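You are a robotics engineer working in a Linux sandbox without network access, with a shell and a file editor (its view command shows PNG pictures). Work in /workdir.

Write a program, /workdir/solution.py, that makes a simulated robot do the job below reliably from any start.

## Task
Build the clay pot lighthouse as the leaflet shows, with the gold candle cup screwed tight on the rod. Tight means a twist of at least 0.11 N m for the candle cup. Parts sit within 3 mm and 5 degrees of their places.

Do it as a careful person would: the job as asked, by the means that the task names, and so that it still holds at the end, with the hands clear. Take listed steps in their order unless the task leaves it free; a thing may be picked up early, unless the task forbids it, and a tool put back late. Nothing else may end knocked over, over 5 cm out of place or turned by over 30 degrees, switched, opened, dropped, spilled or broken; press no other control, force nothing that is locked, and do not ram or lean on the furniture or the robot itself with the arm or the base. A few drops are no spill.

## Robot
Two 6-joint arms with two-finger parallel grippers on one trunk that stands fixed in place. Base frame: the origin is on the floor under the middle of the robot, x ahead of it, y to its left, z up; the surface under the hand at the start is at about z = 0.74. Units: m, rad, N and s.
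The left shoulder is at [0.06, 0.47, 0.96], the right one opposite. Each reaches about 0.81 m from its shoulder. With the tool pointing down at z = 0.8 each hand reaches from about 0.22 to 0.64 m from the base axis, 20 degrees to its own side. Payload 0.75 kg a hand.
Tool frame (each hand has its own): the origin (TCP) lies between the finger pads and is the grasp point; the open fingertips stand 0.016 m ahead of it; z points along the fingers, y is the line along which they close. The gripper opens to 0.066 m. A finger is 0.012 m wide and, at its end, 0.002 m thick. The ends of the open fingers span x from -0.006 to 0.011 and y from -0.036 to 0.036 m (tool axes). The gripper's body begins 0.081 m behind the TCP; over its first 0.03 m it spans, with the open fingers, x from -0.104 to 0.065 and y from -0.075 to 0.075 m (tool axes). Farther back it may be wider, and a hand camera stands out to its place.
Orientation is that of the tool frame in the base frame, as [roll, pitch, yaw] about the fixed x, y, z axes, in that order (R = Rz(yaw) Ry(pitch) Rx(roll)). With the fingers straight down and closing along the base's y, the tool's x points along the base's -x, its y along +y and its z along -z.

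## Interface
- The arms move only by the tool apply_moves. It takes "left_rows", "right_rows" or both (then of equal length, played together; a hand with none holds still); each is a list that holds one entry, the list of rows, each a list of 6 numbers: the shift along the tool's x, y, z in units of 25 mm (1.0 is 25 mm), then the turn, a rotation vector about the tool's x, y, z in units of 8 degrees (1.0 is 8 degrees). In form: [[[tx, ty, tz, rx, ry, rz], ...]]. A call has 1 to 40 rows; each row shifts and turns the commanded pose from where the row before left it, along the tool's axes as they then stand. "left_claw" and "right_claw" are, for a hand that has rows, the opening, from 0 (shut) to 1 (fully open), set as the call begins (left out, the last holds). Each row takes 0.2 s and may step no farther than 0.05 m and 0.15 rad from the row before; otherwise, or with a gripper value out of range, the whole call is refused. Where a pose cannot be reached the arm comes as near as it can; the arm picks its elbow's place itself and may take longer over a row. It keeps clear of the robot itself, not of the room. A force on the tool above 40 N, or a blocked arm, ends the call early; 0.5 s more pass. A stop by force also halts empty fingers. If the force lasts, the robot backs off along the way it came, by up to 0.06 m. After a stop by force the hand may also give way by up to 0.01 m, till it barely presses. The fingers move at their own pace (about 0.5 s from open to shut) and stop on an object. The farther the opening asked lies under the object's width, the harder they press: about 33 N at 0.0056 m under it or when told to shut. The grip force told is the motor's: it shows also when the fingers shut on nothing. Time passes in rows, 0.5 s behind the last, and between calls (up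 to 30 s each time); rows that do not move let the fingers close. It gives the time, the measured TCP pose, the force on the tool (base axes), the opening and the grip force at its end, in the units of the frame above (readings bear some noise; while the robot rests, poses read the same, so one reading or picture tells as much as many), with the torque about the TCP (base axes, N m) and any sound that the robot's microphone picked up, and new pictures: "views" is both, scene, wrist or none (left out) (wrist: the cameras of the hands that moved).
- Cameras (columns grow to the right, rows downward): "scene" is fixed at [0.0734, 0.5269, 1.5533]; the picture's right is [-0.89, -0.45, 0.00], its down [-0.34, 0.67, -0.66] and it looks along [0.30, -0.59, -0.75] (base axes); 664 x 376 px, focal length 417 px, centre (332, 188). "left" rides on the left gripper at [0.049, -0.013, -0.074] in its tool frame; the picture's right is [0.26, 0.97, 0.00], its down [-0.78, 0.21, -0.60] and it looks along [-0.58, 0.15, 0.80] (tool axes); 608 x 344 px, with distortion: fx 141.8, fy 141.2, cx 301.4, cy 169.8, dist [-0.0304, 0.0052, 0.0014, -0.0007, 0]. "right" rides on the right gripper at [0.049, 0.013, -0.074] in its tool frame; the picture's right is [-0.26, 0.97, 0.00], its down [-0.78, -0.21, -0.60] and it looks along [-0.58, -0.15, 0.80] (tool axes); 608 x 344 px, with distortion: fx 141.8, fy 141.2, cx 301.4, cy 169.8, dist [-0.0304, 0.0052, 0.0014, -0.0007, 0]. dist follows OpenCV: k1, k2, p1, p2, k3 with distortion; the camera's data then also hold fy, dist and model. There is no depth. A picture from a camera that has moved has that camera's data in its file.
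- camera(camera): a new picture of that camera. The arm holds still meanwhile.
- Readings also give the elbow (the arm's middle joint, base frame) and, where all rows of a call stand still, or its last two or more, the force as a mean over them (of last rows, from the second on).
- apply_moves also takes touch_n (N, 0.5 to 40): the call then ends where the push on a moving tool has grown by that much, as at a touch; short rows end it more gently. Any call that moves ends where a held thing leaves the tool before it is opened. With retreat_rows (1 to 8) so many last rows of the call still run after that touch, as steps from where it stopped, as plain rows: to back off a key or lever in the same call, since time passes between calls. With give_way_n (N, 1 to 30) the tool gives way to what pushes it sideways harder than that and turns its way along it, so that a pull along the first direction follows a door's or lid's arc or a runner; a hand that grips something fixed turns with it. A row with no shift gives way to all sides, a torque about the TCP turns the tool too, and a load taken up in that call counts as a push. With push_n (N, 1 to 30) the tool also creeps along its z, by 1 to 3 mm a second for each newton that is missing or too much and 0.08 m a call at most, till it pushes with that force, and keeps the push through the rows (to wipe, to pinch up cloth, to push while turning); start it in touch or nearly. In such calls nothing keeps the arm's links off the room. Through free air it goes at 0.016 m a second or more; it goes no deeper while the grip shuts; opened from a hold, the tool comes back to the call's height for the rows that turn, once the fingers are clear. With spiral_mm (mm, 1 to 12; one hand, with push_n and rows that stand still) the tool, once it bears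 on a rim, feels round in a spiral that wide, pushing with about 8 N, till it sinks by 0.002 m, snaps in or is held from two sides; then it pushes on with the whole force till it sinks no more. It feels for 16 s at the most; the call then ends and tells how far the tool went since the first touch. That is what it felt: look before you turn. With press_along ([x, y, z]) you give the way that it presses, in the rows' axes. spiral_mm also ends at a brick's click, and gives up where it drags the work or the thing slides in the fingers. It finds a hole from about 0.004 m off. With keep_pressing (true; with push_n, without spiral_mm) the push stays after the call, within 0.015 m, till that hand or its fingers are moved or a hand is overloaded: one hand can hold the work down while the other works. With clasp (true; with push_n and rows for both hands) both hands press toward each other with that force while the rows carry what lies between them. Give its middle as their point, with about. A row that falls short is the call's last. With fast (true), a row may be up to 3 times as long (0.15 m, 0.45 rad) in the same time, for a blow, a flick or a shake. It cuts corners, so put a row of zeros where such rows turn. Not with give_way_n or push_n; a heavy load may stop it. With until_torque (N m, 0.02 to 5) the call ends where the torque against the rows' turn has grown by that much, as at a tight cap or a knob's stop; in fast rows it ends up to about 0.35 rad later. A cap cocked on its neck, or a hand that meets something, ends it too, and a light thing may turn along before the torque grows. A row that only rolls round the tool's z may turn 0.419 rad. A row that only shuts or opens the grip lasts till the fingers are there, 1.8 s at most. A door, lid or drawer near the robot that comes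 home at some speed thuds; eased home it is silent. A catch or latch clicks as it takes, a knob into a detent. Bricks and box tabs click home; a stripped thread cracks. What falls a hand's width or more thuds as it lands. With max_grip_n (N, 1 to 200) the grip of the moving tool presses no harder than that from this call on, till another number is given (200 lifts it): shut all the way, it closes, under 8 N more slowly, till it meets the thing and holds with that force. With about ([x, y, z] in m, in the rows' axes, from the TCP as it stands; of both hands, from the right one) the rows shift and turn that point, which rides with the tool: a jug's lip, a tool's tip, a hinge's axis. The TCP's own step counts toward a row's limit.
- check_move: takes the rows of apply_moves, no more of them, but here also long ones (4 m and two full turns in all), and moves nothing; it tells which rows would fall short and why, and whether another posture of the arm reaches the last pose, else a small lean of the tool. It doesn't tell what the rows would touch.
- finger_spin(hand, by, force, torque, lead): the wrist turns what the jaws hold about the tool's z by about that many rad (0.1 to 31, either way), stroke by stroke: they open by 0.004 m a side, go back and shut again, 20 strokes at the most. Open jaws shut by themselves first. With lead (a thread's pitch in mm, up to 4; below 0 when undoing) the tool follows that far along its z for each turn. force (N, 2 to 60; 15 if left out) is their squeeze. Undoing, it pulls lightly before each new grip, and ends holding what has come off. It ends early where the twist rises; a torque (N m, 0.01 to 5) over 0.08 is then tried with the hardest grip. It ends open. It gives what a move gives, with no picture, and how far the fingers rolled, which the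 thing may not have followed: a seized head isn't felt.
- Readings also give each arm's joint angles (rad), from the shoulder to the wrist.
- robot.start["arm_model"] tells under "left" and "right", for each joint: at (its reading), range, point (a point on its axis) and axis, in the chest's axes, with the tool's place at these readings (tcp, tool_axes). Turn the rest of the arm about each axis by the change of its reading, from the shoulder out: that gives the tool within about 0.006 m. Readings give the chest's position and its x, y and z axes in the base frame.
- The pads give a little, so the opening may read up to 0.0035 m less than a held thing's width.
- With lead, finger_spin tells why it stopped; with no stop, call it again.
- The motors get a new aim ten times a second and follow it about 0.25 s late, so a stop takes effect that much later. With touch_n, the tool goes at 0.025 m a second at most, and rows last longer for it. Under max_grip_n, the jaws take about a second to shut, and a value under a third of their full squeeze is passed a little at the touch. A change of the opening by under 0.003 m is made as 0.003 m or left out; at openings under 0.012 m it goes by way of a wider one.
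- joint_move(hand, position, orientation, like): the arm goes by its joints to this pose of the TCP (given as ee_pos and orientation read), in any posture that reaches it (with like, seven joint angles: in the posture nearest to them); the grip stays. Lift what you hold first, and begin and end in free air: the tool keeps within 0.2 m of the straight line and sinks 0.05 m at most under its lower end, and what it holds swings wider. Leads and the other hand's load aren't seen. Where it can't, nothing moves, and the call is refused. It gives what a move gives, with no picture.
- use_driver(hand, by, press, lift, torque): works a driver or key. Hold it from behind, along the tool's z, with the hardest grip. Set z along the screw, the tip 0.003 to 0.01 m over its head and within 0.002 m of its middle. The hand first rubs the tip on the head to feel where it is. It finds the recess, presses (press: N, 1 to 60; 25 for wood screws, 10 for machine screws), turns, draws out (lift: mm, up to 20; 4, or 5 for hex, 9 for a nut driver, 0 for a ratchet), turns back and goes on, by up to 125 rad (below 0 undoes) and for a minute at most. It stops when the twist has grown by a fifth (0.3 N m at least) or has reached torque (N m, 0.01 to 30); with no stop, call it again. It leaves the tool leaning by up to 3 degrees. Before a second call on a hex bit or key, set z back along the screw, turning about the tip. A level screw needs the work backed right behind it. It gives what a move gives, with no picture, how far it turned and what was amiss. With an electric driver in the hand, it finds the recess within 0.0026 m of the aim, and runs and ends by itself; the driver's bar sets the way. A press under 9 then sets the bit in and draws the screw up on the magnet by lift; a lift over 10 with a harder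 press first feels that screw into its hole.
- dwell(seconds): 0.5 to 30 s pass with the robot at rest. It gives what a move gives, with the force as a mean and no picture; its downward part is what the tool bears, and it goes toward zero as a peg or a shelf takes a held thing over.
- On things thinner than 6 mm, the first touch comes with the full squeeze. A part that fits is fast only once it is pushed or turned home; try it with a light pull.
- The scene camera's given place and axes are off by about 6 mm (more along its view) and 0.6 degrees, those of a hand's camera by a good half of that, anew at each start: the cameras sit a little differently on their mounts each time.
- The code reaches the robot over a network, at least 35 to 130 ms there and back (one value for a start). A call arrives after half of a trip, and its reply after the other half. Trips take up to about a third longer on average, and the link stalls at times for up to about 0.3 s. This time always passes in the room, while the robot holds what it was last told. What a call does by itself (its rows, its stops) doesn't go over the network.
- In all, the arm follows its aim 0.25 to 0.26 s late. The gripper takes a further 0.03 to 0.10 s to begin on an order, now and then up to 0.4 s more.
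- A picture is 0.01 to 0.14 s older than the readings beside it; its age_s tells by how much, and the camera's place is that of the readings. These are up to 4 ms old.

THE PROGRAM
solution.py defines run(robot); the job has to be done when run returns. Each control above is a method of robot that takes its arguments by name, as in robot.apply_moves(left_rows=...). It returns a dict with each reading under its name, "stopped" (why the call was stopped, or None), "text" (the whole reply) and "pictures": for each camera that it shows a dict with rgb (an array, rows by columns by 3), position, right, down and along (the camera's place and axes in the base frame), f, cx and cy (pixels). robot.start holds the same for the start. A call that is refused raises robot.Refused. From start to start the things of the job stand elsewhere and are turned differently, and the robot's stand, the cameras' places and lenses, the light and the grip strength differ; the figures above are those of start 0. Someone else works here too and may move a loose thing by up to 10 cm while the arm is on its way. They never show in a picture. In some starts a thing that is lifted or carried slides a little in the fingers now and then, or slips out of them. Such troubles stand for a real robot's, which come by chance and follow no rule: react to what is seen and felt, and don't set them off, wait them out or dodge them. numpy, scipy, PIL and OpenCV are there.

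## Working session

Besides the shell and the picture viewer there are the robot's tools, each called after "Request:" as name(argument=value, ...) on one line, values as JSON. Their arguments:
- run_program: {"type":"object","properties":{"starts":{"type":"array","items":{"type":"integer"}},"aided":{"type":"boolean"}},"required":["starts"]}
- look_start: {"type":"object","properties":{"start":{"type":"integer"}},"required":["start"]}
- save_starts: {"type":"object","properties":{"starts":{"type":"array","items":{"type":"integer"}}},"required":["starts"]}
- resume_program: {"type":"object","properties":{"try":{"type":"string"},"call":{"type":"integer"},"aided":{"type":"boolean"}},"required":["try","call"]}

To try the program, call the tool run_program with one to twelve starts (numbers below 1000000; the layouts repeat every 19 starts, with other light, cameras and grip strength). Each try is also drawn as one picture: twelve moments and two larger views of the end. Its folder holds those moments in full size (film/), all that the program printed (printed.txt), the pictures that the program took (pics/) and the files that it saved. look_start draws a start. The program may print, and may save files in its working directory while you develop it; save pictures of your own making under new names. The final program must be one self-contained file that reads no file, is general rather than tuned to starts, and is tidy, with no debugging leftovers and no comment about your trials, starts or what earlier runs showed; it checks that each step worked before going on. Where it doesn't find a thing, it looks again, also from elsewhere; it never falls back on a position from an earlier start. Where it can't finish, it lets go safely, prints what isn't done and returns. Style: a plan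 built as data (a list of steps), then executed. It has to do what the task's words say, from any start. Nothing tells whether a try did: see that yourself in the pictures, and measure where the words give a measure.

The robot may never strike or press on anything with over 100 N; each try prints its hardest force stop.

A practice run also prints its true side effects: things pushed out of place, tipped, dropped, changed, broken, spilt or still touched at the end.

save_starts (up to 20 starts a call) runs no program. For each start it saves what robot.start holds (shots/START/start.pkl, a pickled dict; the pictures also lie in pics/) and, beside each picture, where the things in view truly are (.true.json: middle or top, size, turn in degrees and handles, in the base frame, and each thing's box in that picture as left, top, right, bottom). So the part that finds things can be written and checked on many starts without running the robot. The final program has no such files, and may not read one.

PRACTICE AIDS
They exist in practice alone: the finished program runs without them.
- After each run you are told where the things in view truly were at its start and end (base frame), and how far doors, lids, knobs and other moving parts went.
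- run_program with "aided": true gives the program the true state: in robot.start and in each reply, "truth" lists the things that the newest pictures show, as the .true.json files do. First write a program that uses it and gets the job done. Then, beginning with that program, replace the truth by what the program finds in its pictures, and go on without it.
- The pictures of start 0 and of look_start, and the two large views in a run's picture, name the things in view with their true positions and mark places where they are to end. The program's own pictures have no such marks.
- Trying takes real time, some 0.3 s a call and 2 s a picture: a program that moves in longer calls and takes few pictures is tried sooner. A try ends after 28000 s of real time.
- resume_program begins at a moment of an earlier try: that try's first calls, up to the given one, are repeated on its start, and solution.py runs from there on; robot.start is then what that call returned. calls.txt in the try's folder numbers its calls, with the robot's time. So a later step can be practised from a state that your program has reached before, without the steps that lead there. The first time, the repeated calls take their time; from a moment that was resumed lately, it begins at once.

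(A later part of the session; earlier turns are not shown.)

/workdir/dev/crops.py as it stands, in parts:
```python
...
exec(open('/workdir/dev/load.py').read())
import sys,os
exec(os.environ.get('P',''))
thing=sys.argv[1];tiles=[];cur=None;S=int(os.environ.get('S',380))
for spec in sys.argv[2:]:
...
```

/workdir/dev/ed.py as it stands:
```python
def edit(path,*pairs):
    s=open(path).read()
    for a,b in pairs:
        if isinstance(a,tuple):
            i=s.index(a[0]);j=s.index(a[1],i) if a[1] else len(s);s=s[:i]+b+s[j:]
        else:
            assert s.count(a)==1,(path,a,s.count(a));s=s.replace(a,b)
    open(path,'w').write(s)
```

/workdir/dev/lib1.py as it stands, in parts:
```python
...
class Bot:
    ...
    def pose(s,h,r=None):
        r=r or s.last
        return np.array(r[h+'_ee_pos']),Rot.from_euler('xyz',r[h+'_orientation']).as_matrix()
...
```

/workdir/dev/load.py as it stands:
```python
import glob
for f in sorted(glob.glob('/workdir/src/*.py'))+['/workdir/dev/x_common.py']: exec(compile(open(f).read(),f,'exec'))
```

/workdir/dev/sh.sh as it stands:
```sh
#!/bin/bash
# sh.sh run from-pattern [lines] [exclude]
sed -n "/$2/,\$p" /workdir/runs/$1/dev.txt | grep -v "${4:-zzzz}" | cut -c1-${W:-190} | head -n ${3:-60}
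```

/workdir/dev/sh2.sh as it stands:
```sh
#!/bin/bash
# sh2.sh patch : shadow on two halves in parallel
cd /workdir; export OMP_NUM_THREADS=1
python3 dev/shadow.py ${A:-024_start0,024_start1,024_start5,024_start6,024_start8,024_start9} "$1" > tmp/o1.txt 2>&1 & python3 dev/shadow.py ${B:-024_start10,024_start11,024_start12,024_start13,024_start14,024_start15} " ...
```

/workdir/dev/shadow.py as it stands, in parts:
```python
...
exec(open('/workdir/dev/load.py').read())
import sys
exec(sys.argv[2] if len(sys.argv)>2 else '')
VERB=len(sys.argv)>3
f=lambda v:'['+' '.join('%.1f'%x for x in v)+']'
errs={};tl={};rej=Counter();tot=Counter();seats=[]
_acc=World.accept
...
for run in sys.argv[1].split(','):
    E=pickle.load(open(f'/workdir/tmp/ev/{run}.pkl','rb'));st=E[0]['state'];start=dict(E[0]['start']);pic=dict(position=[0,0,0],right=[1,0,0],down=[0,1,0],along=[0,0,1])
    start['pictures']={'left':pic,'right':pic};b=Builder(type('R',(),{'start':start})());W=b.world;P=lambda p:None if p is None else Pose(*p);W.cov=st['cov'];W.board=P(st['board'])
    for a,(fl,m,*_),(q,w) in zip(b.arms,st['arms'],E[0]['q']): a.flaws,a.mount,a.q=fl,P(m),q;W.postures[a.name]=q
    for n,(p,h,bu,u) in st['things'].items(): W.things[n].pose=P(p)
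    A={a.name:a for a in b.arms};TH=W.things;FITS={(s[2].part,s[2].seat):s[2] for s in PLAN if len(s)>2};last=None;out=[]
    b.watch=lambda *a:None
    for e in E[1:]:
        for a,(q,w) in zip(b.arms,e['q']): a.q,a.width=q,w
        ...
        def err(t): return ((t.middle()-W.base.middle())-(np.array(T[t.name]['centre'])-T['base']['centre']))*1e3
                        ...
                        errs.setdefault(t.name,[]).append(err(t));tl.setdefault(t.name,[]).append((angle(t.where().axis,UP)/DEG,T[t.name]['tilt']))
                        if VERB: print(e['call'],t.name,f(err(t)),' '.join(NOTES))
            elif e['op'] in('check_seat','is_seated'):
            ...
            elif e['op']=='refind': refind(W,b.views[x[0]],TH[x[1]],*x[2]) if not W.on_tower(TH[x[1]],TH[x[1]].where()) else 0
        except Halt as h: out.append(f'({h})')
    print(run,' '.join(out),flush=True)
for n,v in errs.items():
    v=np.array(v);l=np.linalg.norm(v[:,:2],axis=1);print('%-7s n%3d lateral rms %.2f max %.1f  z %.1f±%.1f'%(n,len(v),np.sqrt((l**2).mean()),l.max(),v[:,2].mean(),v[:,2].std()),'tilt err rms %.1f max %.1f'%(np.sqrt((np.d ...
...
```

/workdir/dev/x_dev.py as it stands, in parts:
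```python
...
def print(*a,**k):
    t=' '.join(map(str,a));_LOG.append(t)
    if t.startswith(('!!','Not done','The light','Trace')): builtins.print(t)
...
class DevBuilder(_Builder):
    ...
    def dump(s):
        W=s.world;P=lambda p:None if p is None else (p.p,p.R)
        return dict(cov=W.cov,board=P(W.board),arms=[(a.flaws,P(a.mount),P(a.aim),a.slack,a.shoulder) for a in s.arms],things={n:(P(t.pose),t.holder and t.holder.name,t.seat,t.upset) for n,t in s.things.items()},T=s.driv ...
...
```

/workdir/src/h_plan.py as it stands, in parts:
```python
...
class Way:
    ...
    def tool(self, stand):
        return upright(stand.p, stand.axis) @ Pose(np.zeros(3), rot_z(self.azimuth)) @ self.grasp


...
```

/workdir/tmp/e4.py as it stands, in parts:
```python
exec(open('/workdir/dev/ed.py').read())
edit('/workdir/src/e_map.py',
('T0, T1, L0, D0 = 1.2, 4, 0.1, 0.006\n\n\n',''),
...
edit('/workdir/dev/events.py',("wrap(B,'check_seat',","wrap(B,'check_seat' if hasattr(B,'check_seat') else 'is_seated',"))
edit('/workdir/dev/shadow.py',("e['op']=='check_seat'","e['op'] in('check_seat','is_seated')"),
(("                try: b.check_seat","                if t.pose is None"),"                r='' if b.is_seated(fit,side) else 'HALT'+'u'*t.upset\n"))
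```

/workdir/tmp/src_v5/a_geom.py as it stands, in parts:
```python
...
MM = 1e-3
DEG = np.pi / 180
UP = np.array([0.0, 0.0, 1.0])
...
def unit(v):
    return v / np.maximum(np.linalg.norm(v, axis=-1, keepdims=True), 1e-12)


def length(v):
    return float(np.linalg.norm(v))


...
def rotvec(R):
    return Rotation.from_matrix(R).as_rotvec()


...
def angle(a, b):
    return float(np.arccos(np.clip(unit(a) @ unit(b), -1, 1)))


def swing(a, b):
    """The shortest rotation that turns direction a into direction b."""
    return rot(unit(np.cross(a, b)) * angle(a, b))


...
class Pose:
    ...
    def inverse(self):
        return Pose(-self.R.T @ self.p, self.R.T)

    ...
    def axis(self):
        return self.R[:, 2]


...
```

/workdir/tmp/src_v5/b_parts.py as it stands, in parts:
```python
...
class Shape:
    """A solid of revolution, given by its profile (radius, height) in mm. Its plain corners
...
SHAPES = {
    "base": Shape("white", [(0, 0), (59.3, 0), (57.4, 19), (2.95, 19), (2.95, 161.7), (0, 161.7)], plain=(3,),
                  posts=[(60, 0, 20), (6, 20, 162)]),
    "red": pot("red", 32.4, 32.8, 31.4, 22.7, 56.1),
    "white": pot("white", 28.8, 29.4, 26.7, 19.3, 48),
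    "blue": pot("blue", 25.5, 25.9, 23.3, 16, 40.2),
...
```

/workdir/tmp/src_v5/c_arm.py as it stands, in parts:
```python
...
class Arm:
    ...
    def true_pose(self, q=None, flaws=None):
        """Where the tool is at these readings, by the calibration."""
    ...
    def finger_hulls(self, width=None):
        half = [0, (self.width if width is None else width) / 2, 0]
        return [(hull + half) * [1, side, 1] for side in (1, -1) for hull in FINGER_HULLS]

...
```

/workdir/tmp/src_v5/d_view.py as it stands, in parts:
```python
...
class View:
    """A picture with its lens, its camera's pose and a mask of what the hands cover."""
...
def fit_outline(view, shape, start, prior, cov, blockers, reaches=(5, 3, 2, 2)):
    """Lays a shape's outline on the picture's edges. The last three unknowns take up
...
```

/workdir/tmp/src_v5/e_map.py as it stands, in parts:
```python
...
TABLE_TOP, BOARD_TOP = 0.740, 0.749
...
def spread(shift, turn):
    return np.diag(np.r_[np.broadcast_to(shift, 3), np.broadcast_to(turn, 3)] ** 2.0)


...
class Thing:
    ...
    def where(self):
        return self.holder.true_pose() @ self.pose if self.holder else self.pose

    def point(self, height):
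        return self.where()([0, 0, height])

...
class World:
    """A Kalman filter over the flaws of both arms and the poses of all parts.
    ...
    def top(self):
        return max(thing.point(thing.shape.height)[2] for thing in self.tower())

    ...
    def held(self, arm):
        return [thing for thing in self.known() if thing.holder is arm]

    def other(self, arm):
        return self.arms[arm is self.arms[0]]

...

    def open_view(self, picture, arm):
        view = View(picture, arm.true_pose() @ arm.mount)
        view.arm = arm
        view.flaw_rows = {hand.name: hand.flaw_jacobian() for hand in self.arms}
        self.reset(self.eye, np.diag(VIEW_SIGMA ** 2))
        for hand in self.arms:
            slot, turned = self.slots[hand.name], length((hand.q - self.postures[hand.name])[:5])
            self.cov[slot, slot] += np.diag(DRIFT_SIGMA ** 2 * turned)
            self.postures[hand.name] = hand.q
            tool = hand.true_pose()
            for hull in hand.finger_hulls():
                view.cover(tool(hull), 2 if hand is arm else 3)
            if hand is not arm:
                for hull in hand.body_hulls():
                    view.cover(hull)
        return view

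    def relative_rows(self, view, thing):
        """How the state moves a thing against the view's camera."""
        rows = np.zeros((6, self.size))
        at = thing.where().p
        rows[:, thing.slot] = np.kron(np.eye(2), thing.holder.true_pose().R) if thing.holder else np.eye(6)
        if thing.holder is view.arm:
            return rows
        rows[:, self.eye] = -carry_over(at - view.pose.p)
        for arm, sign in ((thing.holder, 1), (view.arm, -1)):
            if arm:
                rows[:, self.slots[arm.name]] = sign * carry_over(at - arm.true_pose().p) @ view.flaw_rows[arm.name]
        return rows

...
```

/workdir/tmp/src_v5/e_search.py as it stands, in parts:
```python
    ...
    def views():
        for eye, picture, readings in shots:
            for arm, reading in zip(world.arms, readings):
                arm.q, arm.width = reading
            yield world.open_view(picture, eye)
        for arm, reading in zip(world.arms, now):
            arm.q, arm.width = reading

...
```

```bash
cd /workdir && export OMP_NUM_THREADS=1 && (python3 dev/events.py 025_start38 025_start39 025_start40 025_start41 025_start42 025_start44 > tmp/o1.txt 2>&1 & python3 dev/events.py 025_start45 025_start50 025_start52 025_start54 025_start55 025_start56 > tmp/o2.txt 2>&1; wait; cat tmp/o1.txt tmp/o2.txt)
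python3 - <<'EOF'
exec(open('/workdir/dev/ed.py').read())
edit('/workdir/dev/shadow.py',
("st=E[0]['state'];","""st=E[0]['state']
    if STEP:
        SS=pickle.load(open(f'/workdir/runs/{run}/states.pkl','rb'))
        if STEP[0] not in SS: continue
        st=pickle.loads(SS[STEP[0]][1]);lo,hi=SS[STEP[0]][0],SS.get(STEP[-1]+1,(1e9,))[0]
        E[0]['q']=[e for e in E[1:] if e['call']<=lo][-1]['q'];E=E[:1]+[e for e in E[1:] if lo<e['call']<=hi]
    """),
("import sys\n","import sys,os\nSTEP=[int(x) for x in os.environ.get('STEP','').split()]\n"),
("W.things[n].pose=P(p)","W.things[n].pose=P(p);W.things[n].seat=bu"))
EOF
cat > dev/sh3.sh <<'EOF'
#!/bin/bash
# sh3.sh patch : shadow over 024 and 025 runs
cd /workdir; export A=$(ls tmp/ev | grep ^024 | sed 's/.pkl//' | paste -sd,) B=$(ls tmp/ev | grep ^025 | sed 's/.pkl//' | paste -sd,); dev/sh2.sh "$1"
EOF
chmod +x dev/sh3.sh; time STEP=8 dev/sh3.sh ""
```

```text
025_start38 160 678 679
025_start39 174 710 711
025_start40 175 715 716
025_start41 148 631 632
025_start42 156 636 637
025_start44 190 753 754
025_start45 162 677 678
025_start50 166 707 708
025_start52 164 662 663
025_start54 167 715 716
025_start55 155 669 670
025_start56 167 711 726
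024_start0 can[-1.1 0.4 0.9]0
024_start1 can[-0.4 -1.0 0.6]0
024_start10 can[-1.4 -0.6 0.6]0
024_start11 can[0.4 0.1 -0.1]0
024_start12 can[-0.9 -0.2 2.1]1HALT can[-0.5 0.9 -2.7]0HALTu can[-0.3 0.4 1.2]1HALTu can[-0.2 0.4 0.4]0
024_start13 can[-0.2 -1.0 0.4]0
024_start14 can[0.6 0.1 0.2]0
024_start15 can[-0.5 -0.5 -0.1]0
024_start5 can[-0.1 -0.8 0.1]0
024_start6 can[-1.0 0.1 1.2]0 can[-0.1 -1.1 0.1]0
024_start8 can[-0.1 0.4 0.1]0
024_start9 can[-0.9 -0.7 0.8]0
candle  n 84 lateral rms 1.14 max 2.5  z 0.3±0.9 tilt err rms 1.8 max 4.3 |
ALL held rms 1.135  seats rms 0.921 z 1.03 rejected tub1/30 can3/266 red0/238 bas2/239 whi2/234 sau35/230 cup17/224 blu2/202 roo9/52
025_start38 can[-0.6 -0.3 1.0]0
025_start39 can[-0.6 -0.7 0.5]0
025_start40 can[-1.2 0.3 1.3]0
025_start41 can[0.5 0.0 0.2]0
025_start42 can[-0.5 -0.0 0.3]0
025_start44 can[-0.9 0.2 1.0]0
025_start45 can[-0.4 0.9 1.3]0
025_start50 can[0.2 0.2 0.7]1
025_start52 can[0.3 0.6 0.2]0
025_start54 can[-3.4 2.4 0.9]0
025_start55 
025_start56 can[-1.2 3.7 0.5]1
candle  n 77 lateral rms 1.07 max 2.2  z 1.2±0.9 tilt err rms 2.4 max 5.4 |
ALL held rms 1.072  seats rms 1.853 z 0.81 rejected tub1/23 can3/237 red0/193 bas1/203 whi2/195 sau30/198 cup1/191 blu1/176 roo0/44
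real	0m37.062s
user	0m57.551s
sys	0m1.576s
```

```bash
cd /workdir && cat > dev/t_prof.py <<'EOF'
# collects close views of one part, cropped
exec(open('/workdir/dev/load.py').read())
import sys
name=sys.argv[1];out=[]
for run in sorted(x.split('/')[-1] for x in glob.glob('/workdir/runs/02[45]_*')):
    L=pickle.load(open(f'/workdir/runs/{run}/log.pkl','rb'));R=pickle.load(open(f'/workdir/runs/{run}/views.pkl','rb'));last=[]
    for call,side,_,cam,P,mask in R:
        if name not in P: continue
        cam=Pose(*cam);p=Pose(*P[name]);way=p([0,0,SHAPES[name].height/2])-cam.p
        if length(way)>.2 or angle(way,cam.axis)>45*DEG: continue
        if 'tube' in P and name=='candle' and length(P['tube'][0]-p.p)<.06: continue
        onb=abs(p.p[2]-BOARD_TOP)<1*MM;key=np.r_[cam.inverse()(p.p),onb]
        if any(length(key-o)<.01 for o in last): continue
        last.append(key);pic={k:(np.asarray(x,'u1') if k=='rgb' else x) for k,x in L[call][2]['pictures'][side].items()}
        out.append((run,call,side,pic,cam.p,cam.R,P,mask,onb,length(way)))
    del L,R
pickle.dump(out,open(f'/workdir/tmp/prof_{name}.pkl','wb'));print(len(out),sum(o[8] for o in out),np.histogram([o[9] for o in out],5))
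EOF
OMP_NUM_THREADS=1 python3 dev/t_prof.py candle
```

```text
184 67 (array([40, 24, 36, 32, 52]), array([0.089, 0.111, 0.133, 0.156, 0.178, 0.2  ]))
```

```bash
cd /workdir && cat > dev/t_prof2.py <<'EOF'
exec(open('/workdir/dev/load.py').read())
import sys
S=pickle.load(open('/workdir/tmp/prof_candle.pkl','rb'));S=[s for s in S if s[9]<.14]
V=[]
for run,call,side,pic,cp,cR,P,mask,onb,d in S:
    v=View(pic,Pose(cp,cR));v.mask=np.unpackbits(mask).reshape(v.mask.shape);v.raw=v.level=v.redness=v.blueness=None;V.append((v,Pose(*P['candle']),onb))
def shape(x,plain):
    z1,r2,z2,a,b,zb,c,zc,zt=x
    return Shape('white',[(0,0),(19,0),(19,z1),(r2,z2),(a,z2),(b,zb),(c,zc),(0,zt)],plain=plain)
def ev(sh,sel=None):
    o=[]
    for v,p,onb in V:
        if sel is not None and onb!=sel: continue
        s=fit_outline(v,sh,p,p,spread(2*MM,(0.4 if onb and sel is None else 4)*DEG),[],(3,2,2))
        if s: o.append((s.detail,s.support,*((v.pose.R.T@rotvec(swing(p.axis,s.pose.axis)))[:2]/DEG),(s.pose.p-p.p)@unit(p.p-v.pose.p)*1e3))
    return np.array(o)
if __name__=='__main__':
  for lab,sh in [('old',SHAPES['candle'])]+[(str((x,pl)),shape(x,pl)) for x,pl in eval(sys.argv[1])]:
    a=ev(sh,True);b=ev(sh,False);print(lab,len(a),len(b),'\n   board',a.mean(0),a.std(0)[2:],'\n   held ',b.mean(0),b.std(0)[2:],flush=True)
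EOF
OMP_NUM_THREADS=1 python3 dev/t_prof2.py "[([16,18,17,2,4,22,3,27.5,34],(4,5,6)),([16,18,17,2,4,22,3,27.5,34],(3,4,5,6)),([15.5,18,17,2,4,22,3,27.5,34],(4,5,6)),([15.5,17.5,17,2,4,22,3,27.5,34],(4,5,6)),([15,18,16,2,4,22,3,27.5,34],(4,5,6)),([16,18,18,2,4,22,3,27.5,34],(4,5,6))]"
```

```text
old 32 42 
   board [ 0.754  0.948 -1.096  0.009  0.897] [0.522 0.586 0.505] 
   held  [ 0.707  0.942  0.119 -0.072 -0.152] [1.445 0.829 1.034]
([16, 18, 17, 2, 4, 22, 3, 27.5, 34], (4, 5, 6)) 32 42 
   board [ 0.607  0.948 -1.792 -0.008 -0.857] [1.106 0.373 0.674] 
   held  [ 0.627  0.944 -0.372 -0.082 -1.654] [1.597 0.695 1.358]
([16, 18, 17, 2, 4, 22, 3, 27.5, 34], (3, 4, 5, 6)) 32 42 
   board [ 0.766  0.947 -0.709 -0.003  0.009] [0.494 0.444 0.493] 
   held  [ 0.713  0.944  0.312 -0.033 -0.985] [1.283 0.812 0.93 ]
([15.5, 18, 17, 2, 4, 22, 3, 27.5, 34], (4, 5, 6)) 32 42 
   board [ 0.603  0.947 -1.781 -0.014 -1.23 ] [1.473 0.323 0.578] 
   held  [ 0.626  0.944 -0.312 -0.045 -1.918] [1.843 0.73  1.309]
([15.5, 17.5, 17, 2, 4, 22, 3, 27.5, 34], (4, 5, 6)) 32 42 
   board [ 0.607  0.949 -0.845 -0.023 -1.719] [1.41  0.384 0.853] 
   held  [ 0.602  0.939 -0.68   0.025 -2.557] [2.238 0.773 1.702]
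([15, 18, 16, 2, 4, 22, 3, 27.5, 34], (4, 5, 6)) 32 42 
   board [ 0.604  0.947 -1.583 -0.036 -1.989] [1.075 0.337 0.613] 
   held  [ 0.614  0.936 -0.409 -0.06  -2.745] [1.616 0.706 1.365]
([16, 18, 18, 2, 4, 22, 3, 27.5, 34], (4, 5, 6)) 32 42 
   board [ 0.585  0.949 -1.678  0.003 -0.508] [1.841 0.422 0.6  ] 
   held  [ 0.595  0.941 -0.162 -0.045 -1.066] [2.113 0.716 1.361]
```

```bash
cd /workdir && cat > tmp/t.py <<'EOF'
exec(open('/workdir/dev/load.py').read())
run='025_start55';L=pickle.load(open(f'/workdir/runs/{run}/log.pkl','rb'));R=pickle.load(open(f'/workdir/runs/{run}/views.pkl','rb'))
new=Shape('white',[(0,0),(19,0),(19,16),(18,17),(2,17),(4,22),(3,27.5),(0,34)],plain=(3,4,5,6))
for call,side,_,cam,P,mask in R:
    if call in (541,546,547,549,554,568,589,614,642):
        v=View(L[call][2]['pictures'][side],Pose(*cam));v.mask=np.unpackbits(mask).reshape(v.mask.shape);p=Pose(*P['candle'])
        T=[t for t in L[call][2]['truth'] if 'battery' in t['name']]
        o=f"{call} {side[0]} est {p.axis[:2]/DEG} true {T[0]['tilt'] if T else ''} view {unit(p.p-v.pose.p)[:2]}"
        for sh in (SHAPES['candle'],new):
            s=fit_outline(v,sh,p,p,spread(3*MM,6*DEG),[(SHAPES['cup'],Pose(*P['cup']))],(4,3,2,2,2))
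            if s: o+=f' | {s.pose.axis[:2]/DEG} dz {(s.pose.p-p.p)[2]*1e3:.1f} d {s.detail:.2f}'
        print(o)
print(T)
EOF
OMP_NUM_THREADS=1 python3 tmp/t.py
```

```text
541 l est [ 0.038 -2.891] true 1 view [-0.008 -0.649] | [ 0.034 -3.388] dz 0.2 d 0.73 | [-0.484 -4.301] dz 1.2 d 0.72
546 r est [ 0.112 -0.265] true 2 view [0.433 0.894] | [0.05  3.106] dz -0.8 d 0.61 | [0.198 2.968] dz -0.8 d 0.63
547 l est [-0.81  -3.124] true 2 view [ 0.453 -0.512] | [ 0.207 -0.655] dz -1.3 d 0.71 | [ 1.24  -1.599] dz -0.8 d 0.68
547 r est [-0.81  -3.124] true 2 view [0.431 0.894] | [-0.11   3.426] dz -2.2 d 0.60 | [-0.141  3.465] dz -2.2 d 0.59
549 l est [-0.435 -0.304] true 4 view [ 0.446 -0.546] | [0.749 2.493] dz -1.3 d 0.72 | [1.436 1.737] dz -0.5 d 0.64
549 r est [-0.435 -0.304] true 4 view [0.437 0.898] | [1.185 5.54 ] dz -1.8 d 0.71 | [1.168 5.579] dz -1.8 d 0.71
554 l est [-0.244  1.995] true 5 view [ 0.443 -0.558] | [1.124 3.245] dz -1.1 d 0.73 | [2.283 2.421] dz -0.2 d 0.68
554 r est [-0.244  1.995] true 5 view [0.441 0.897] | [-0.395  3.856] dz -0.4 d 0.79 | [-0.322  3.889] dz -0.4 d 0.80
568 l est [-0.467  2.56 ] true 6 view [ 0.445 -0.565] | [0.86  4.122] dz -1.1 d 0.72 | [2.113 3.297] dz -0.3 d 0.68
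568 r est [-0.467  2.56 ] true 6 view [0.44  0.898] | [-1.222  3.754] dz 0.0 d 0.82 | [-1.227  3.704] dz 0.0 d 0.83
589 l est [-1.138  2.589] true 7 view [ 0.458 -0.573] | [0.061 4.817] dz -1.4 d 0.77 | [1.069 3.919] dz -0.7 d 0.70
589 r est [-1.138  2.589] true 7 view [0.445 0.895] | [-3.38   1.806] dz 0.7 d 0.77 | [-3.348  1.815] dz 0.7 d 0.77
614 l est [-1.189  0.341] true 5 view [ 0.44  -0.532] | [-0.18   2.515] dz -1.4 d 0.69 | [-1.6    5.099] dz -0.5 d 0.70
614 r est [-1.189  0.341] true 5 view [0.444 0.895] | [0.043 6.525] dz -1.5 d 0.64 | [-0.17   6.892] dz -1.4 d 0.64
642 l est [-0.439  0.588] true 6 view [ 0.403 -0.498] | [0.946 3.843] dz -1.6 d 0.64 | [1.155 3.987] dz -0.4 d 0.59
642 r est [-0.439  0.588] true 6 view [0.443 0.897] | [-2.158  0.863] dz 0.9 d 0.73 | [-1.168  3.289] dz 0.2 d 0.85
[{'name': 'battery candle', 'centre': [0.359, -0.058, 0.944], 'size': [0.038, 0.038, 0.033], 'yaw': 59.0, 'tilt': 6, 'foot_top_z': [0.925, 0.963]}]
```

```bash
cd /workdir && cat > tmp/pa.py <<'EOF'
def A_(x=(16,18,17,2,4,22,3,27.5,34)):
    z1,r2,z2,a,b,zb,c,zc,zt=x
    SHAPES['candle']=Shape('white',[(0,0),(19,0),(19,z1),(r2,z2),(a,z2),(b,zb),(c,zc),(0,zt)],plain=(3,4,5,6),posts=[(19,0,17),(4,17,33)])
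def B_(sh=1,tu=2):
    real=World.sight
    World.sight=lambda s,v,t,doubt=None:real(s,v,t,doubt if doubt is not None else spread(sh*MM,tu*DEG) if t.holder else spread(.4*MM,.3*DEG))
def C_(lim=.35):
    import inspect,textwrap
    src=open('/workdir/src/e_map.py').read();i=src.index('    def open_view');j=src.index('    def relative_rows')
    code=textwrap.dedent(src[i:j]).replace('''        for hull in hand.finger_hulls():
''','''        facing = unit(tool.inverse()(view.pose.p))[1] if self.held(hand) else 0
        for hull in hand.finger_hulls():
          if np.sign(hull[0, 1]) * facing > -%f:
'''%lim)
    ns={};exec(code,globals(),ns);World.open_view=ns['open_view']
EOF
for p in "A_()" "B_()" "C_()" "A_();B_()" "A_();C_()" "A_();B_();C_()"; do echo "== $p"; STEP=8 G="^candle" dev/sh3.sh "exec(open('/workdir/tmp/pa.py').read());$p"; done
```

```text
== A_()
candle  n 84 lateral rms 1.18 max 2.4  z 0.9±0.9 tilt err rms 2.2 max 5.4 |
candle  n 77 lateral rms 1.07 max 2.0  z 1.8±0.8 tilt err rms 2.2 max 5.3 |
== B_()
candle  n 84 lateral rms 1.43 max 4.9  z -0.2±1.7 tilt err rms 1.7 max 3.9 |
candle  n 77 lateral rms 1.18 max 4.4  z 0.9±1.6 tilt err rms 2.1 max 5.6 |
== C_()
candle  n 84 lateral rms 1.14 max 2.5  z 0.8±0.6 tilt err rms 1.4 max 3.6 |
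candle  n 77 lateral rms 1.00 max 1.9  z 1.3±0.8 tilt err rms 2.2 max 4.6 |
== A_();B_()
candle  n 84 lateral rms 1.51 max 5.0  z 0.3±1.8 tilt err rms 2.2 max 6.9 |
candle  n 77 lateral rms 1.15 max 2.6  z 1.5±1.4 tilt err rms 2.1 max 5.1 |
== A_();C_()
candle  n 84 lateral rms 1.09 max 2.4  z 1.2±0.7 tilt err rms 2.0 max 6.0 |
candle  n 77 lateral rms 1.03 max 1.9  z 1.8±0.8 tilt err rms 2.0 max 4.6 |
== A_();B_();C_()
candle  n 84 lateral rms 1.12 max 2.3  z 1.3±0.7 tilt err rms 2.0 max 7.1 |
candle  n 77 lateral rms 1.00 max 1.9  z 1.7±0.7 tilt err rms 1.8 max 3.9 |
```

```bash
cd /workdir && export OMP_NUM_THREADS=1; for p in "" "C_()" "A_();C_()" "B_();C_()" "A_();B_();C_()"; do echo "== $p"; STEP=8 python3 dev/shadow.py 025_start55 "exec(open('/workdir/tmp/pa.py').read());$p" v | sed 's/ l:.*r:can/ r:can/' | cut -c1-40 | paste -sd' ' | sed 's/candle //g; s/r:can//g' | cut -c1-700; done
```

```text
== 
547 [-0.6 0.8 2.3] +0.76 r:r 549 [-0.2 0.1 2.8] +1.00 r:r 552 [-0.2 1.1 3.0] +1.00 r:r 554 [-0.4 0.6 2.6] +0.98 r:r 563 [-0.7 0.9 2.1] +0.98 r:r 568 [-0.5 0.9 2.0] +0.98 r:r 572 [-0.8 0.9 2.4] +1.00 r:r 580 [-0.1 1.1 2.7] +1.00 r:r 589 [-0.3 1.1 2.6] +1.00 r:r 591 [-1.1 1.0 2.5] +1.00 r:r 604 [-0.7 1.2 2.5] +0.77 r:r 614 [-1.3 1.4 2.6] +0.97 619 [-0.8 1.5 2.7] +1.00 r:r 627 [-0.3 0.2 1.7] +1.00 r:r 636 [-0.8 0.3 1.9] +0.96 r:r 642 [-0.5 -0.3 2.3] +1.00 r: 653 [-1.1 0.1 2.7] +0.92 r:r 025_start55   n 17 lateral rms 1.14 max 1.9  z
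== C_()
547 [-0.5 0.9 2.2] +0.78 r:r 549 [-0.3 0.3 2.8] +0.90 r:r 552 [-0.1 1.1 2.9] +0.98 r:r 554 [-0.5 0.8 2.7] +1.00 r:r 563 [-0.8 1.0 2.1] +0.97 r:r 568 [-0.7 1.1 2.1] +0.98 r:r 572 [-0.9 1.1 2.5] +0.98 r:r 580 [0.1 1.1 2.7] +0.96 r:re 589 [-0.1 1.0 2.6] +0.96 r:r 591 [-0.9 1.0 2.5] +0.98 r:r 604 [-0.2 0.9 2.5] +0.77 r:r 614 [-1.1 1.3 2.6] +0.91 619 [-0.7 1.4 2.7] +0.96 r:r 627 [-0.6 0.4 1.9] +0.96 r:r 636 [-0.8 0.4 1.8] +0.89 r:r 642 [-0.4 -0.3 2.2] +0.92 r: 653 [-1.1 0.2 2.6] +0.94 r:r 025_start55   n 17 lateral rms 1.13 max 1.7  z
== A_();C_()
547 [-0.5 0.9 2.7] +0.71 r:r 549 [-0.2 0.3 3.3] +0.95 r:r 552 [-0.0 1.2 3.5] +0.98 r:r 554 [-0.4 0.8 3.2] +0.98 r:r 563 [-0.7 1.1 2.7] +1.00 r:r 568 [-0.5 1.2 2.6] +0.98 r:r 572 [-0.9 1.2 3.0] +0.98 r:r 580 [0.2 1.2 3.3] +0.98 r:re 589 [-0.0 1.2 3.2] +1.00 r:r 591 [-0.9 1.1 3.1] +1.00 r:r 604 [-0.1 1.1 3.0] +0.80 r:r 614 [-1.0 1.6 3.0] +0.91 619 [-0.6 1.5 3.2] +0.98 r:r 627 [-0.5 0.4 2.3] +1.00 r:r 636 [-0.6 0.5 2.2] +0.88 r:r 642 [-0.2 -0.1 2.6] +0.94 r: 653 [-0.9 0.2 3.2] +0.95 r:r 025_start55   n 17 lateral rms 1.17 max 1.9  z
== B_();C_()
547 [-0.4 0.9 1.6] +0.70 r:r 549 [-0.1 0.3 1.5] +0.79 r:r 552 [0.1 1.0 2.3] +1.00 r:re 554 [-0.3 0.7 2.3] +0.98 r:r 563 [-0.6 0.9 1.9] +0.99 r:r 568 [-0.5 1.1 1.9] +0.98 r:r 572 [-0.8 1.1 2.3] +0.99 r:r 580 [0.2 1.0 2.5] +0.97 r:re 589 [0.1 1.0 2.5] +0.91 r:re 591 [-0.8 1.0 2.5] +0.96 r:r 604 [0.0 0.7 1.6] +0.90 r:re 614 [-0.7 1.3 1.4] +0.69 619 [-0.3 1.4 2.0] +0.97 r:r 627 [-0.2 0.5 1.3] +0.97 r:r 636 [-0.1 0.6 0.8] +0.74 r:r 642 [0.2 0.1 1.2] +0.95 r:re 653 [-0.4 0.3 1.2] +0.94 r:r 025_start55   n 17 lateral rms 0.99 max 1.5  z
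== A_();B_();C_()
547 [-0.4 0.9 1.3] +0.67 r:r 549 [-0.1 0.2 2.5] +0.98 r:r 552 [0.1 1.1 3.1] +0.98 r:re 554 [-0.3 0.8 2.9] +0.98 r:r 563 [-0.6 1.1 2.5] +0.95 r:r 568 [-0.4 1.1 2.4] +0.98 r:r 572 [-0.7 1.2 2.8] +0.98 r:r 580 [0.3 1.1 3.0] +0.98 r:re 589 [0.1 1.1 2.9] +0.97 r:re 591 [-0.7 1.1 2.9] +1.00 r:r 604 [0.1 1.0 2.7] +0.93 r:re 614 [-0.7 1.6 2.0] +0.69 619 [-0.3 1.7 2.5] +0.97 r:r 627 [-0.2 0.7 1.8] +0.98 r:r 636 [-0.5 0.7 2.0] +0.97 r:r 642 [-0.1 0.0 2.5] +0.95 r:r 653 [-0.9 0.4 2.2] +0.87 r:r 025_start55   n 17 lateral rms 1.12 max 1.8  zTraceback (most recent call last):
  File "/workdir/dev/shadow.py", line 58, in <module>
    v=np.vstack(list(errs.values()));s=np.array(seats);print('ALL held rms %.3f  seats rms %.3f z %.2f'%(np.sqrt((v[:,:2]**2).sum(1).mean()),np.sqrt((s[:,:2]**2).sum(1).mean()),np.sqrt((s[:,2]**2).mean())),'rejected',' '.join(f'{n[:3]}{rej[n]}/{tot[n]}' for n in tot))
                                                                                                                                                      ~^^^^^^
IndexError: too many indices for array: array is 1-dimensional, but 2 were indexed
Traceback (most recent call last):
  File "/workdir/dev/shadow.py", line 58, in <module>
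    v=np.vstack(list(errs.values()));s=np.array(seats);print('ALL held rms %.3f  seats rms %.3f z %.2f'%(np.sqrt((v[:,:2]**2).sum(1).mean()),np.sqrt((s[:,:2]**2).sum(1).mean()),np.sqrt((s[:,2]**2).mean())),'rejected',' '.join(f'{n[:3]}{rej[n]}/{tot[n]}' for n in tot))
                                                                                                                                                      ~^^^^^^
IndexError: too many indices for array: array is 1-dimensional, but 2 were indexed
Traceback (most recent call last):
  File "/workdir/dev/shadow.py", line 58, in <module>
    v=np.vstack(list(errs.values()));s=np.array(seats);print('ALL held rms %.3f  seats rms %.3f z %.2f'%(np.sqrt((v[:,:2]**2).sum(1).mean()),np.sqrt((s[:,:2]**2).sum(1).mean()),np.sqrt((s[:,2]**2).mean())),'rejected',' '.join(f'{n[:3]}{rej[n]}/{tot[n]}' for n in tot))
                                                                                                                                                      ~^^^^^^
IndexError: too many indices for array: array is 1-dimensional, but 2 were indexed
Traceback (most recent call last):
  File "/workdir/dev/shadow.py", line 58, in <module>
    v=np.vstack(list(errs.values()));s=np.array(seats);print('ALL held rms %.3f  seats rms %.3f z %.2f'%(np.sqrt((v[:,:2]**2).sum(1).mean()),np.sqrt((s[:,:2]**2).sum(1).mean()),np.sqrt((s[:,2]**2).mean())),'rejected',' '.join(f'{n[:3]}{rej[n]}/{tot[n]}' for n in tot))
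                                                                                                                                                      ~^^^^^^
IndexError: too many indices for array: array is 1-dimensional, but 2 were indexed
Traceback (most recent call last):
  File "/workdir/dev/shadow.py", line 58, in <module>
    v=np.vstack(list(errs.values()));s=np.array(seats);print('ALL held rms %.3f  seats rms %.3f z %.2f'%(np.sqrt((v[:,:2]**2).sum(1).mean()),np.sqrt((s[:,:2]**2).sum(1).mean()),np.sqrt((s[:,2]**2).mean())),'rejected',' '.join(f'{n[:3]}{rej[n]}/{tot[n]}' for n in tot))
                                                                                                                                                      ~^^^^^^
IndexError: too many indices for array: array is 1-dimensional, but 2 were indexed
```

```bash
cd /workdir && python3 - <<'EOF'
exec(open('/workdir/dev/ed.py').read())
edit('/workdir/dev/shadow.py',
("                        if VERB: print(e['call'],t.name","""                        w=W.other(t.holder);d=W.base.point(0)*[1,1,0]+(W.top())*UP-(w.true_pose()@w.mount).p
                        ROWS.append((run,e['call'],t.name,*err(t),angle(t.where().axis,UP)/DEG,T[t.name]['tilt'],90-angle(d,-UP)/DEG,length(d),t.point(0)[2]-W.top()))
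                        if VERB: print(e['call'],t.name"""),
("errs={};","ROWS=[];errs={};"),
("for n,v in errs.items():","pickle.dump(ROWS,open('/workdir/tmp/rows_%s.pkl'%run[:3],'wb'))\nfor n,v in errs.items():"))
EOF
G="rms" dev/sh3.sh ""; cat > dev/rows.py <<'EOF'
import pickle,numpy as np,sys
R=pickle.load(open('/workdir/tmp/rows_024.pkl','rb'))+pickle.load(open('/workdir/tmp/rows_025.pkl','rb'))
for n in 'red white blue saucer cup candle tube roof'.split():
    runs=sorted({r[0] for r in R if r[2]==n});A=[]
    for run in runs:
        a=np.array([r[3:] for r in R if r[2]==n and r[0]==run]);A.append((np.median(a[:,5]),np.median(a[:,6]),np.sqrt((a[:,:2]**2).sum(1).mean()),a[:,2].mean(),np.sqrt(((a[:,3]-a[:,4])**2).mean())))
    A=np.array(A);o=n
    for lo,hi in((-20,7),(7,14),(14,60)):
        B=A[(A[:,0]>=lo)&(A[:,0]<hi)]
        if len(B): o+=' | el%d n%d d%.2f lat %.2f z %.1f±%.1f tilt %.1f'%(B[:,0].mean(),len(B),B[:,1].mean(),B[:,2].mean(),B[:,3].mean(),B[:,3].std(),B[:,4].mean())
    print(o)
EOF
python3 dev/rows.py
```

```text
red     n 68 lateral rms 1.07 max 2.5  z 1.2±0.6 tilt err rms 0.6 max 1.2 |
white   n 66 lateral rms 1.13 max 2.6  z 0.7±0.5 tilt err rms 0.5 max 1.6 |
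blue    n 65 lateral rms 0.81 max 1.8  z 0.6±0.4 tilt err rms 0.6 max 1.8 |
saucer  n 63 lateral rms 0.65 max 1.3  z 0.6±0.4 tilt err rms 0.6 max 2.6 |
cup     n 69 lateral rms 0.94 max 2.1  z 0.3±0.4 tilt err rms 1.3 max 5.0 |
candle  n 84 lateral rms 1.22 max 2.7  z 0.3±0.9 tilt err rms 1.8 max 4.1 |
tube    n 65 lateral rms 1.03 max 3.0  z 0.5±0.4 tilt err rms 0.7 max 3.2 |
roof    n 69 lateral rms 1.21 max 2.7  z 0.2±0.5 tilt err rms 1.3 max 3.6 |
ALL held rms 1.034  seats rms 0.862 z 0.80 rejected blu21/1842 red2/2233 bas9/2227 tub24/624 can16/427 sau76/1727 roo19/549 cup65/1103 whi18/2034Traceback (most recent call last):
  File "/workdir/dev/rows.py", line 2, in <module>
    R=pickle.load(open('/workdir/tmp/rows_024.pkl','rb'))+pickle.load(open('/workdir/tmp/rows_025.pkl','rb'))
                                                                      ~~~~^^^^^^^^^^^^^^^^^^^^^^^^^^^^^^^^^^
FileNotFoundError: [Errno 2] No such file or directory: '/workdir/tmp/rows_025.pkl'
```

```bash
cd /workdir; tail -8 tmp/o2.txt | cut -c1-250; ls tmp/rows_*; diff -rq src tmp/src_v5
```

```text
Traceback (most recent call last):
  File "/workdir/dev/shadow.py", line 35, in <module>
    b.look([A[n] for n in x[0]],x[1] and [TH[n] for n in x[1] if TH[n].pose])
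    ~~~~~~^^^^^^^^^^^^^^^^^^^^^^^^^^^^^^^^^^^^^^^^^^^^^^^^^^^^^^^^^^^^^^^^^^^
  File "/workdir/src/i_build.py", line 54, in look
    view = self.views[arm.name] = self.world.open_view(pictures[arm.name], arm)
                                                       ~~~~~~~~^^^^^^^^^^
KeyError: 'left'
tmp/rows_024.pkl
Files src/h_plan.py and tmp/src_v5/h_plan.py differ
Files src/i_build.py and tmp/src_v5/i_build.py differ
```

```bash
cd /workdir && python3 - <<'EOF'
exec(open('/workdir/dev/ed.py').read())
edit('/workdir/dev/shadow.py',("        except Halt as h:","        except KeyError: pass\n        except Halt as h:"))
EOF
export OMP_NUM_THREADS=1; python3 dev/shadow.py $(ls tmp/ev | grep ^025 | sed 's/.pkl//' | paste -sd,) | cut -c1-220; python3 dev/rows.py
```

```text
025_start38 red[0.4 -0.3 0.5]0 whi[-0.2 -0.6 0.6]0 blu[0.1 0.3 0.3]0 sau[-0.2 1.0 0.1]0 cup[0.5 0.4 0.5]0 can[-0.4 -0.4 1.0]0 tub[0.5 0.2 1.6]0 roo[0.1 0.5 -0.2]1
025_start39 red[0.1 1.5 0.5]0 whi[0.1 -0.3 0.6]0 blu[-0.1 0.3 0.5]0 sau[0.5 0.6 0.7]0 cup[0.1 -2.1 0.9]0 can[-0.6 -0.6 0.5]0 tub[0.0 0.1 1.0]0 roo[5.0 5.2 0.2]0HALT roo[0.8 -0.5 0.5]1HALT
025_start40 red[-0.0 -0.5 0.5]0 whi[-0.4 0.1 0.8]0 blu[0.5 0.9 0.5]0 sau[0.3 0.8 0.5]0 cup[-0.2 0.2 0.7]0 can[-1.1 0.3 1.3]0 tub[0.0 1.4 1.5]0 roo[0.3 1.2 0.4]0
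025_start41 red[-0.1 0.8 0.1]0 whi[-0.2 -0.3 0.5]0 blu[0.7 -0.2 0.1]0 sau[0.5 -0.3 0.9]0 cup[0.3 0.5 0.7]0 can[0.7 -0.1 0.1]0 tub[0.5 -0.6 1.1]0 roo[-0.8 -0.6 -0.8]1
025_start42 red[0.1 0.2 0.3]0 whi[0.2 -0.4 0.7]0 blu[1.0 -0.7 0.3]0 sau[0.3 0.4 0.7]0 cup[-0.3 0.1 0.7]0 can[-0.3 -0.2 0.3]0 tub[-0.3 0.4 1.2]0 roo[0.8 1.3 0.7]0
025_start44 red[0.5 -0.6 0.6]0 whi[-0.3 0.2 0.5]0 blu[1.2 -0.7 0.5]0 sau[0.0 0.7 0.6]0 cup[-0.8 -0.1 0.6]0 can[-1.4 0.1 0.8]1 tub[0.3 0.2 1.1]0 roo[5.3 4.4 -0.2]0HALTu
025_start45 red[-0.3 -1.0 0.4]0 whi[0.9 -1.0 0.4]0 blu[0.2 -0.3 0.2]0 sau[0.7 -0.5 0.7]0 cup[0.4 0.5 0.6]0 can[-0.5 0.9 1.3]0 tub[0.3 0.6 0.9]0 roo[-0.8 0.6 -1.0]1
025_start50 red[0.7 -0.5 0.3]0 whi[0.0 0.3 0.4]0 blu[-0.2 -0.1 0.4]0 sau[-0.2 0.4 0.4]0 cup[0.3 0.3 0.6]0 can[0.1 0.1 0.7]1 tub[0.0 -0.8 1.5]0 roo[-0.4 -0.5 -0.9]1
025_start52 red[-0.3 0.0 0.6]0 whi[0.0 0.4 0.6]0 blu[0.6 -0.3 0.0]0 sau[-0.6 0.2 0.8]0 cup[-0.3 0.2 0.6]0 can[0.4 0.5 0.2]0 tub[0.4 -0.3 1.0]0 roo[0.3 -0.5 0.4]0
025_start54 red[-0.5 -0.8 1.0]0 whi[0.1 -0.3 0.8]0 blu[0.4 0.1 0.1]0 sau[0.0 -1.0 0.6]0 cup[0.0 0.6 0.7]0 can[-3.5 2.6 1.0]1 tub[0.4 1.4 1.1]0 roo[-1.1 0.9 -0.9]1
025_start55 red[0.4 0.9 0.4]0 whi[0.4 0.1 0.6]0 blu[1.0 0.1 0.3]0 sau[-0.0 0.2 0.3]0 cup[-0.2 -0.3 0.9]0
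025_start56 red[0.0 1.0 0.5]0 whi[-0.1 0.4 0.7]0 blu[0.8 0.2 0.0]0 sau[0.0 -0.5 0.7]0 cup[0.1 0.3 0.6]0 can[-1.0 3.8 0.5]1 tub[1.4 0.5 0.8]0
red     n 63 lateral rms 1.17 max 2.8  z 1.2±0.6 tilt err rms 0.5 max 1.3 |
white   n 64 lateral rms 0.79 max 1.8  z 0.5±0.5 tilt err rms 0.6 max 1.5 |
blue    n 65 lateral rms 0.80 max 1.8  z 0.6±0.4 tilt err rms 0.5 max 1.5 |
saucer  n 64 lateral rms 0.80 max 1.6  z 0.6±0.4 tilt err rms 0.5 max 1.4 |
cup     n 63 lateral rms 0.73 max 1.8  z 0.3±0.4 tilt err rms 1.4 max 3.5 |
candle  n 77 lateral rms 1.17 max 2.2  z 1.2±0.9 tilt err rms 2.3 max 5.2 |
tube    n 63 lateral rms 0.89 max 1.6  z 0.4±0.5 tilt err rms 0.6 max 2.1 |
roof    n 78 lateral rms 1.45 max 2.6  z 0.1±0.7 tilt err rms 1.3 max 3.5 |
ALL held rms 1.023  seats rms 1.433 z 0.71 rejected blu23/1687 bas7/2117 red2/2101 tub7/634 cup54/1080 can12/448 sau73/1642 roo20/490 whi7/1926
red | el-5 n24 d0.20 lat 1.03 z 1.2±0.5 tilt 0.5
white | el-3 n24 d0.19 lat 0.82 z 0.6±0.4 tilt 0.5
blue | el-2 n24 d0.20 lat 0.77 z 0.6±0.3 tilt 0.5
saucer | el3 n24 d0.20 lat 0.70 z 0.6±0.3 tilt 0.5
cup | el2 n24 d0.20 lat 0.78 z 0.3±0.3 tilt 1.2
candle | el3 n24 d0.20 lat 1.06 z 0.7±0.7 tilt 1.7
tube | el-4 n23 d0.19 lat 0.92 z 0.5±0.3 tilt 0.7
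roof | el3 n22 d0.20 lat 1.23 z 0.0±0.6 tilt 1.2
```

```bash
cd /workdir && W=170 dev/sh.sh 025_start39 "== 10 " 70 "trim" | sed 's/ l:.*l:roo/ l:roo/' | cut -c1-170 | tail -52
```

```text
      roof vs base est [-0.2 -1.4 176.8] true [-1.0 -1.0 176.0] tilt 2.0/1 inhand [8.7 0.1 47.5] [-11.7 -0.6 -56.1] w 0.0157
   look 627 check_hold r:roo+0.97 r:tub+0.79 r:sau+0.72 r:blu+1.00 r:whi+0.97 r:bas+0.95 r:red+0.89 l:roo+0.68 l:whi+0.96 l:bas+0.94 l:re
      roof vs base est [-0.3 -0.7 171.8] true [-1.0 -1.0 171.0] tilt 0.4/1 inhand [8.6 0.1 47.4] [-11.3 -0.4 -56.2] w 0.0157
   look 630 check_hold r:roo+0.97 r:tub+0.82 r:sau+0.69 r:blu+1.00 r:whi+1.00 r:bas+0.95 r:red+0.92 l:roo+0.84 l:blu+1.00 l:whi+0.96 l:bas+0.96 l:re
      roof vs base est [-0.1 -0.4 158.8] true [-1.0 -1.0 158.0] tilt 0.1/1 inhand [8.5 0.0 47.4] [-11.0 -0.2 -56.2] w 0.0157
   look 633 check_hold r:roo+0.96 r:tub+0.85 r:sau+0.72 r:blu+1.00 r:whi+1.00 r:bas+0.92 r:red+0.95 l:roo+0.73 l:blu+1.00 l:whi+0.96 l:bas+0.96 l:re
      roof vs base est [1.1 0.9 158.1] true [1.0 1.0 158.0] tilt 0.6/1 inhand [8.4 0.1 47.5] [-10.8 -0.6 -56.3] w 0.0157
   dip True moved [-1.2 -0.8 -11.3] left -2.4 @637
   look 638 check_hold r:roo+0.98 r:tub+0.90 r:sau+0.88 r:blu+1.00 r:whi+1.00 r:bas+0.95 r:red+0.92 l:roo+1.00 l:blu+1.00 l:whi+0.96 l:bas+0.94 l:re
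      roof vs base est [-0.3 0.6 145.8] true [-1.0 0.0 146.0] tilt 2.6/1 inhand [9.0 -0.0 47.5] [-12.3 0.2 -56.0] w 0.0157
   look 645 check_hold r:roo+0.94 r:tub+0.91 r:sau+0.78 r:blu+1.00 r:whi+0.97 r:bas+0.93 r:red+0.95 l:roo+0.88 l:blu+1.00 l:whi+0.96 l:bas+0.94 l:re
      roof vs base est [0.8 0.7 147.5] true [1.0 1.0 146.0] tilt 3.6/1 inhand [10.3 0.0 48.3] [-13.9 0.3 -55.6] w 0.0157
   look 648 check_hold r:roo+0.94 r:tub+0.84 r:sau+0.68 r:blu+1.00 r:whi+1.00 r:bas+0.96 r:red+0.90 l:roo+0.89 l:blu+1.00 l:whi+0.96 l:bas+0.95 l:re
      roof vs base est [1.3 1.6 146.9] true [1.0 2.0 146.0] tilt 3.2/1 inhand [10.2 0.0 49.0] [-13.7 0.5 -55.6] w 0.0157
   release roof foot 206.9 true [0.955, 0.998] @648
   look 652 is_seated r:roo+0.99 r:tub+0.75 r:sau+0.60 r:whi+1.00 r:bas-0.99+0.96 r:red+1.00
   look 653 is_seated l:roo-0.44+0.83 l:blu-1.00+1.00 l:whi+0.94 l:bas+0.97 l:red+0.98
  seated False roof [5.2 5.5 0.4] tilt 0.6 upset False [1.0 1.0 146.0] 0
!! put the roof on the tube: the roof does not sit at its place @653
Could not put the roof on the tube: the roof does not sit at its place
== 10 put the roof on the tube @657 t=929.4
  pick roof right lean 15 turn 0 score 1.98 @657
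   look 662 approach r:roo-0.96+0.96 r:tub- r:sau+0.97 r:whi+1.00 r:bas+0.95 r:red+0.97
   look 667 pick r:roo+0.97 r:tub+0.86 r:sau+0.85 r:blu+1.00 r:whi+0.94 r:bas+0.97 r:red+0.93
   look 671 pick r:roo+0.96
   look 676 check_hold r:roo+0.99 r:tub+0.76 r:sau+0.79 r:blu+1.00 r:whi+1.00 r:bas+0.93 r:red+0.93
      roof vs base est [-0.9 1.6 186.1] true [-1.0 2.0 186.0] tilt 0.3/0 inhand [9.9 -0.4 45.0] [-15.0 0.9 -55.3] w 0.0157
   look 681 watch l:roo+0.67 l:red+1.00
      roof vs base est [-0.7 -2.0 179.8] true [-1.0 -2.0 180.0] tilt 0.9/0 inhand [9.9 -0.3 45.2] [-15.2 0.2 -55.2] w 0.0157
   look 682 check_hold r:roo+0.99 r:tub+0.90 r:sau+0.92 r:blu+1.00 r:whi+0.97 r:bas+0.97 r:red+0.97 l:roo+0.72 l:re
      roof vs base est [-0.8 -2.1 179.8] true [-1.0 -2.0 180.0] tilt 1.1/0 inhand [9.7 -0.3 45.0] [-14.7 0.2 -55.4] w 0.0157
   look 684 check_hold r:roo+1.00 r:tub+0.87 r:sau+0.87 r:blu+1.00 r:whi+0.94 r:bas+0.95 r:red+0.93 l:roo+0.68 l:bas+0.93 l:re
      roof vs base est [0.4 1.1 173.0] true [0.0 1.0 173.0] tilt 0.3/1 inhand [9.7 -0.4 44.8] [-14.7 0.5 -55.4] w 0.0157
   look 687 check_hold r:roo+0.97 r:tub+0.90 r:sau+0.94 r:blu+1.00 r:whi+1.00 r:bas+0.93 r:red+0.92 l:roo+0.70 l:whi+0.96 l:bas+0.92 l:re
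      roof vs base est [-0.4 -0.1 158.7] true [0.0 0.0 159.0] tilt 0.1/1 inhand [9.6 -0.3 44.7] [-14.4 0.4 -55.5] w 0.0157
   look 689 check_hold r:roo+0.98 r:tub+0.93 r:sau+0.92 r:blu+1.00 r:whi+1.00 r:bas+0.94 r:red+0.93 l:roo+0.68 l:whi+0.96 l:bas+0.91 l:re
      roof vs base est [0.9 1.1 158.6] true [1.0 2.0 159.0] tilt 1.0/1 inhand [9.5 -0.3 44.5] [-13.9 0.2 -55.6] w 0.0157
   dip True moved [1.3 -0.5 -12.3] left -3.0 @693
   look 694 check_hold r:roo+0.97 r:tub+0.86 r:sau+0.94 r:blu+1.00 r:whi+0.95 r:bas+0.95 r:red+0.90 l:roo+1.00 l:whi+0.96 l:bas+0.93 l:re
      roof vs base est [1.9 1.3 145.5] true [2.0 2.0 146.0] tilt 2.7/2 inhand [10.4 -0.3 44.6] [-16.1 1.0 -55.0] w 0.0157
   look 697 check_hold r:roo+0.98 r:tub+1.00 r:sau+0.94 r:blu+1.00 r:whi+0.97 r:bas+0.95 r:red+0.88 l:roo+0.76 l:whi+0.94 l:bas+0.93 l:re
      roof vs base est [0.5 2.1 147.7] true [1.0 3.0 148.0] tilt 0.3/0 inhand [9.2 -0.2 44.8] [-13.8 0.7 -55.6] w 0.0157
   look 701 check_hold r:roo+0.98 r:tub+0.90 r:sau+0.96 r:blu+1.00 r:whi+0.97 r:bas+0.92 r:red+0.88 l:roo+0.83 l:whi+0.94 l:bas+0.96 l:re
      roof vs base est [0.9 0.8 148.3] true [1.0 1.0 149.0] tilt 0.7/0 inhand [9.1 -0.2 44.7] [-13.7 0.6 -55.6] w 0.0157
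   release roof foot 209.0 true [0.958, 1.0] @701
   look 705 is_seated r:roo+0.98 r:tub+0.90 r:sau+0.95 r:blu+1.00 r:whi+0.97 r:bas+0.94 r:red+0.94
   look 706 is_seated l:roo+0.91 l:whi+0.96 l:bas+0.96 l:red+1.00
  seated True roof [0.4 -0.1 0.1] tilt 0.8 upset False [1.0 1.0 146.0] 0
  truth red[1.0 1.0]z20t0 white[1.0 1.0]z68t0 blue[0.0 1.0]z108t0 saucer[1.0 1.0]z148t0 cup[0.0 0.0]z152t0 candle[0.0 1.0]z169t0 tube[1.0 1.0]z152t0 roof[1.0 1.0]z206t0 |
== 11 draw the hands back @706 t=993.4
  truth red[1.0 1.0]z20t0 white[1.0 1.0]z68t0 blue[0.0 1.0]z108t0 saucer[1.0 1.0]z148t0 cup[0.0 0.0]z152t0 candle[0.0 1.0]z169t0 tube[1.0 1.0]z152t0 roof[1.0 1.0]z206t0 |
The lighthouse is built.
```

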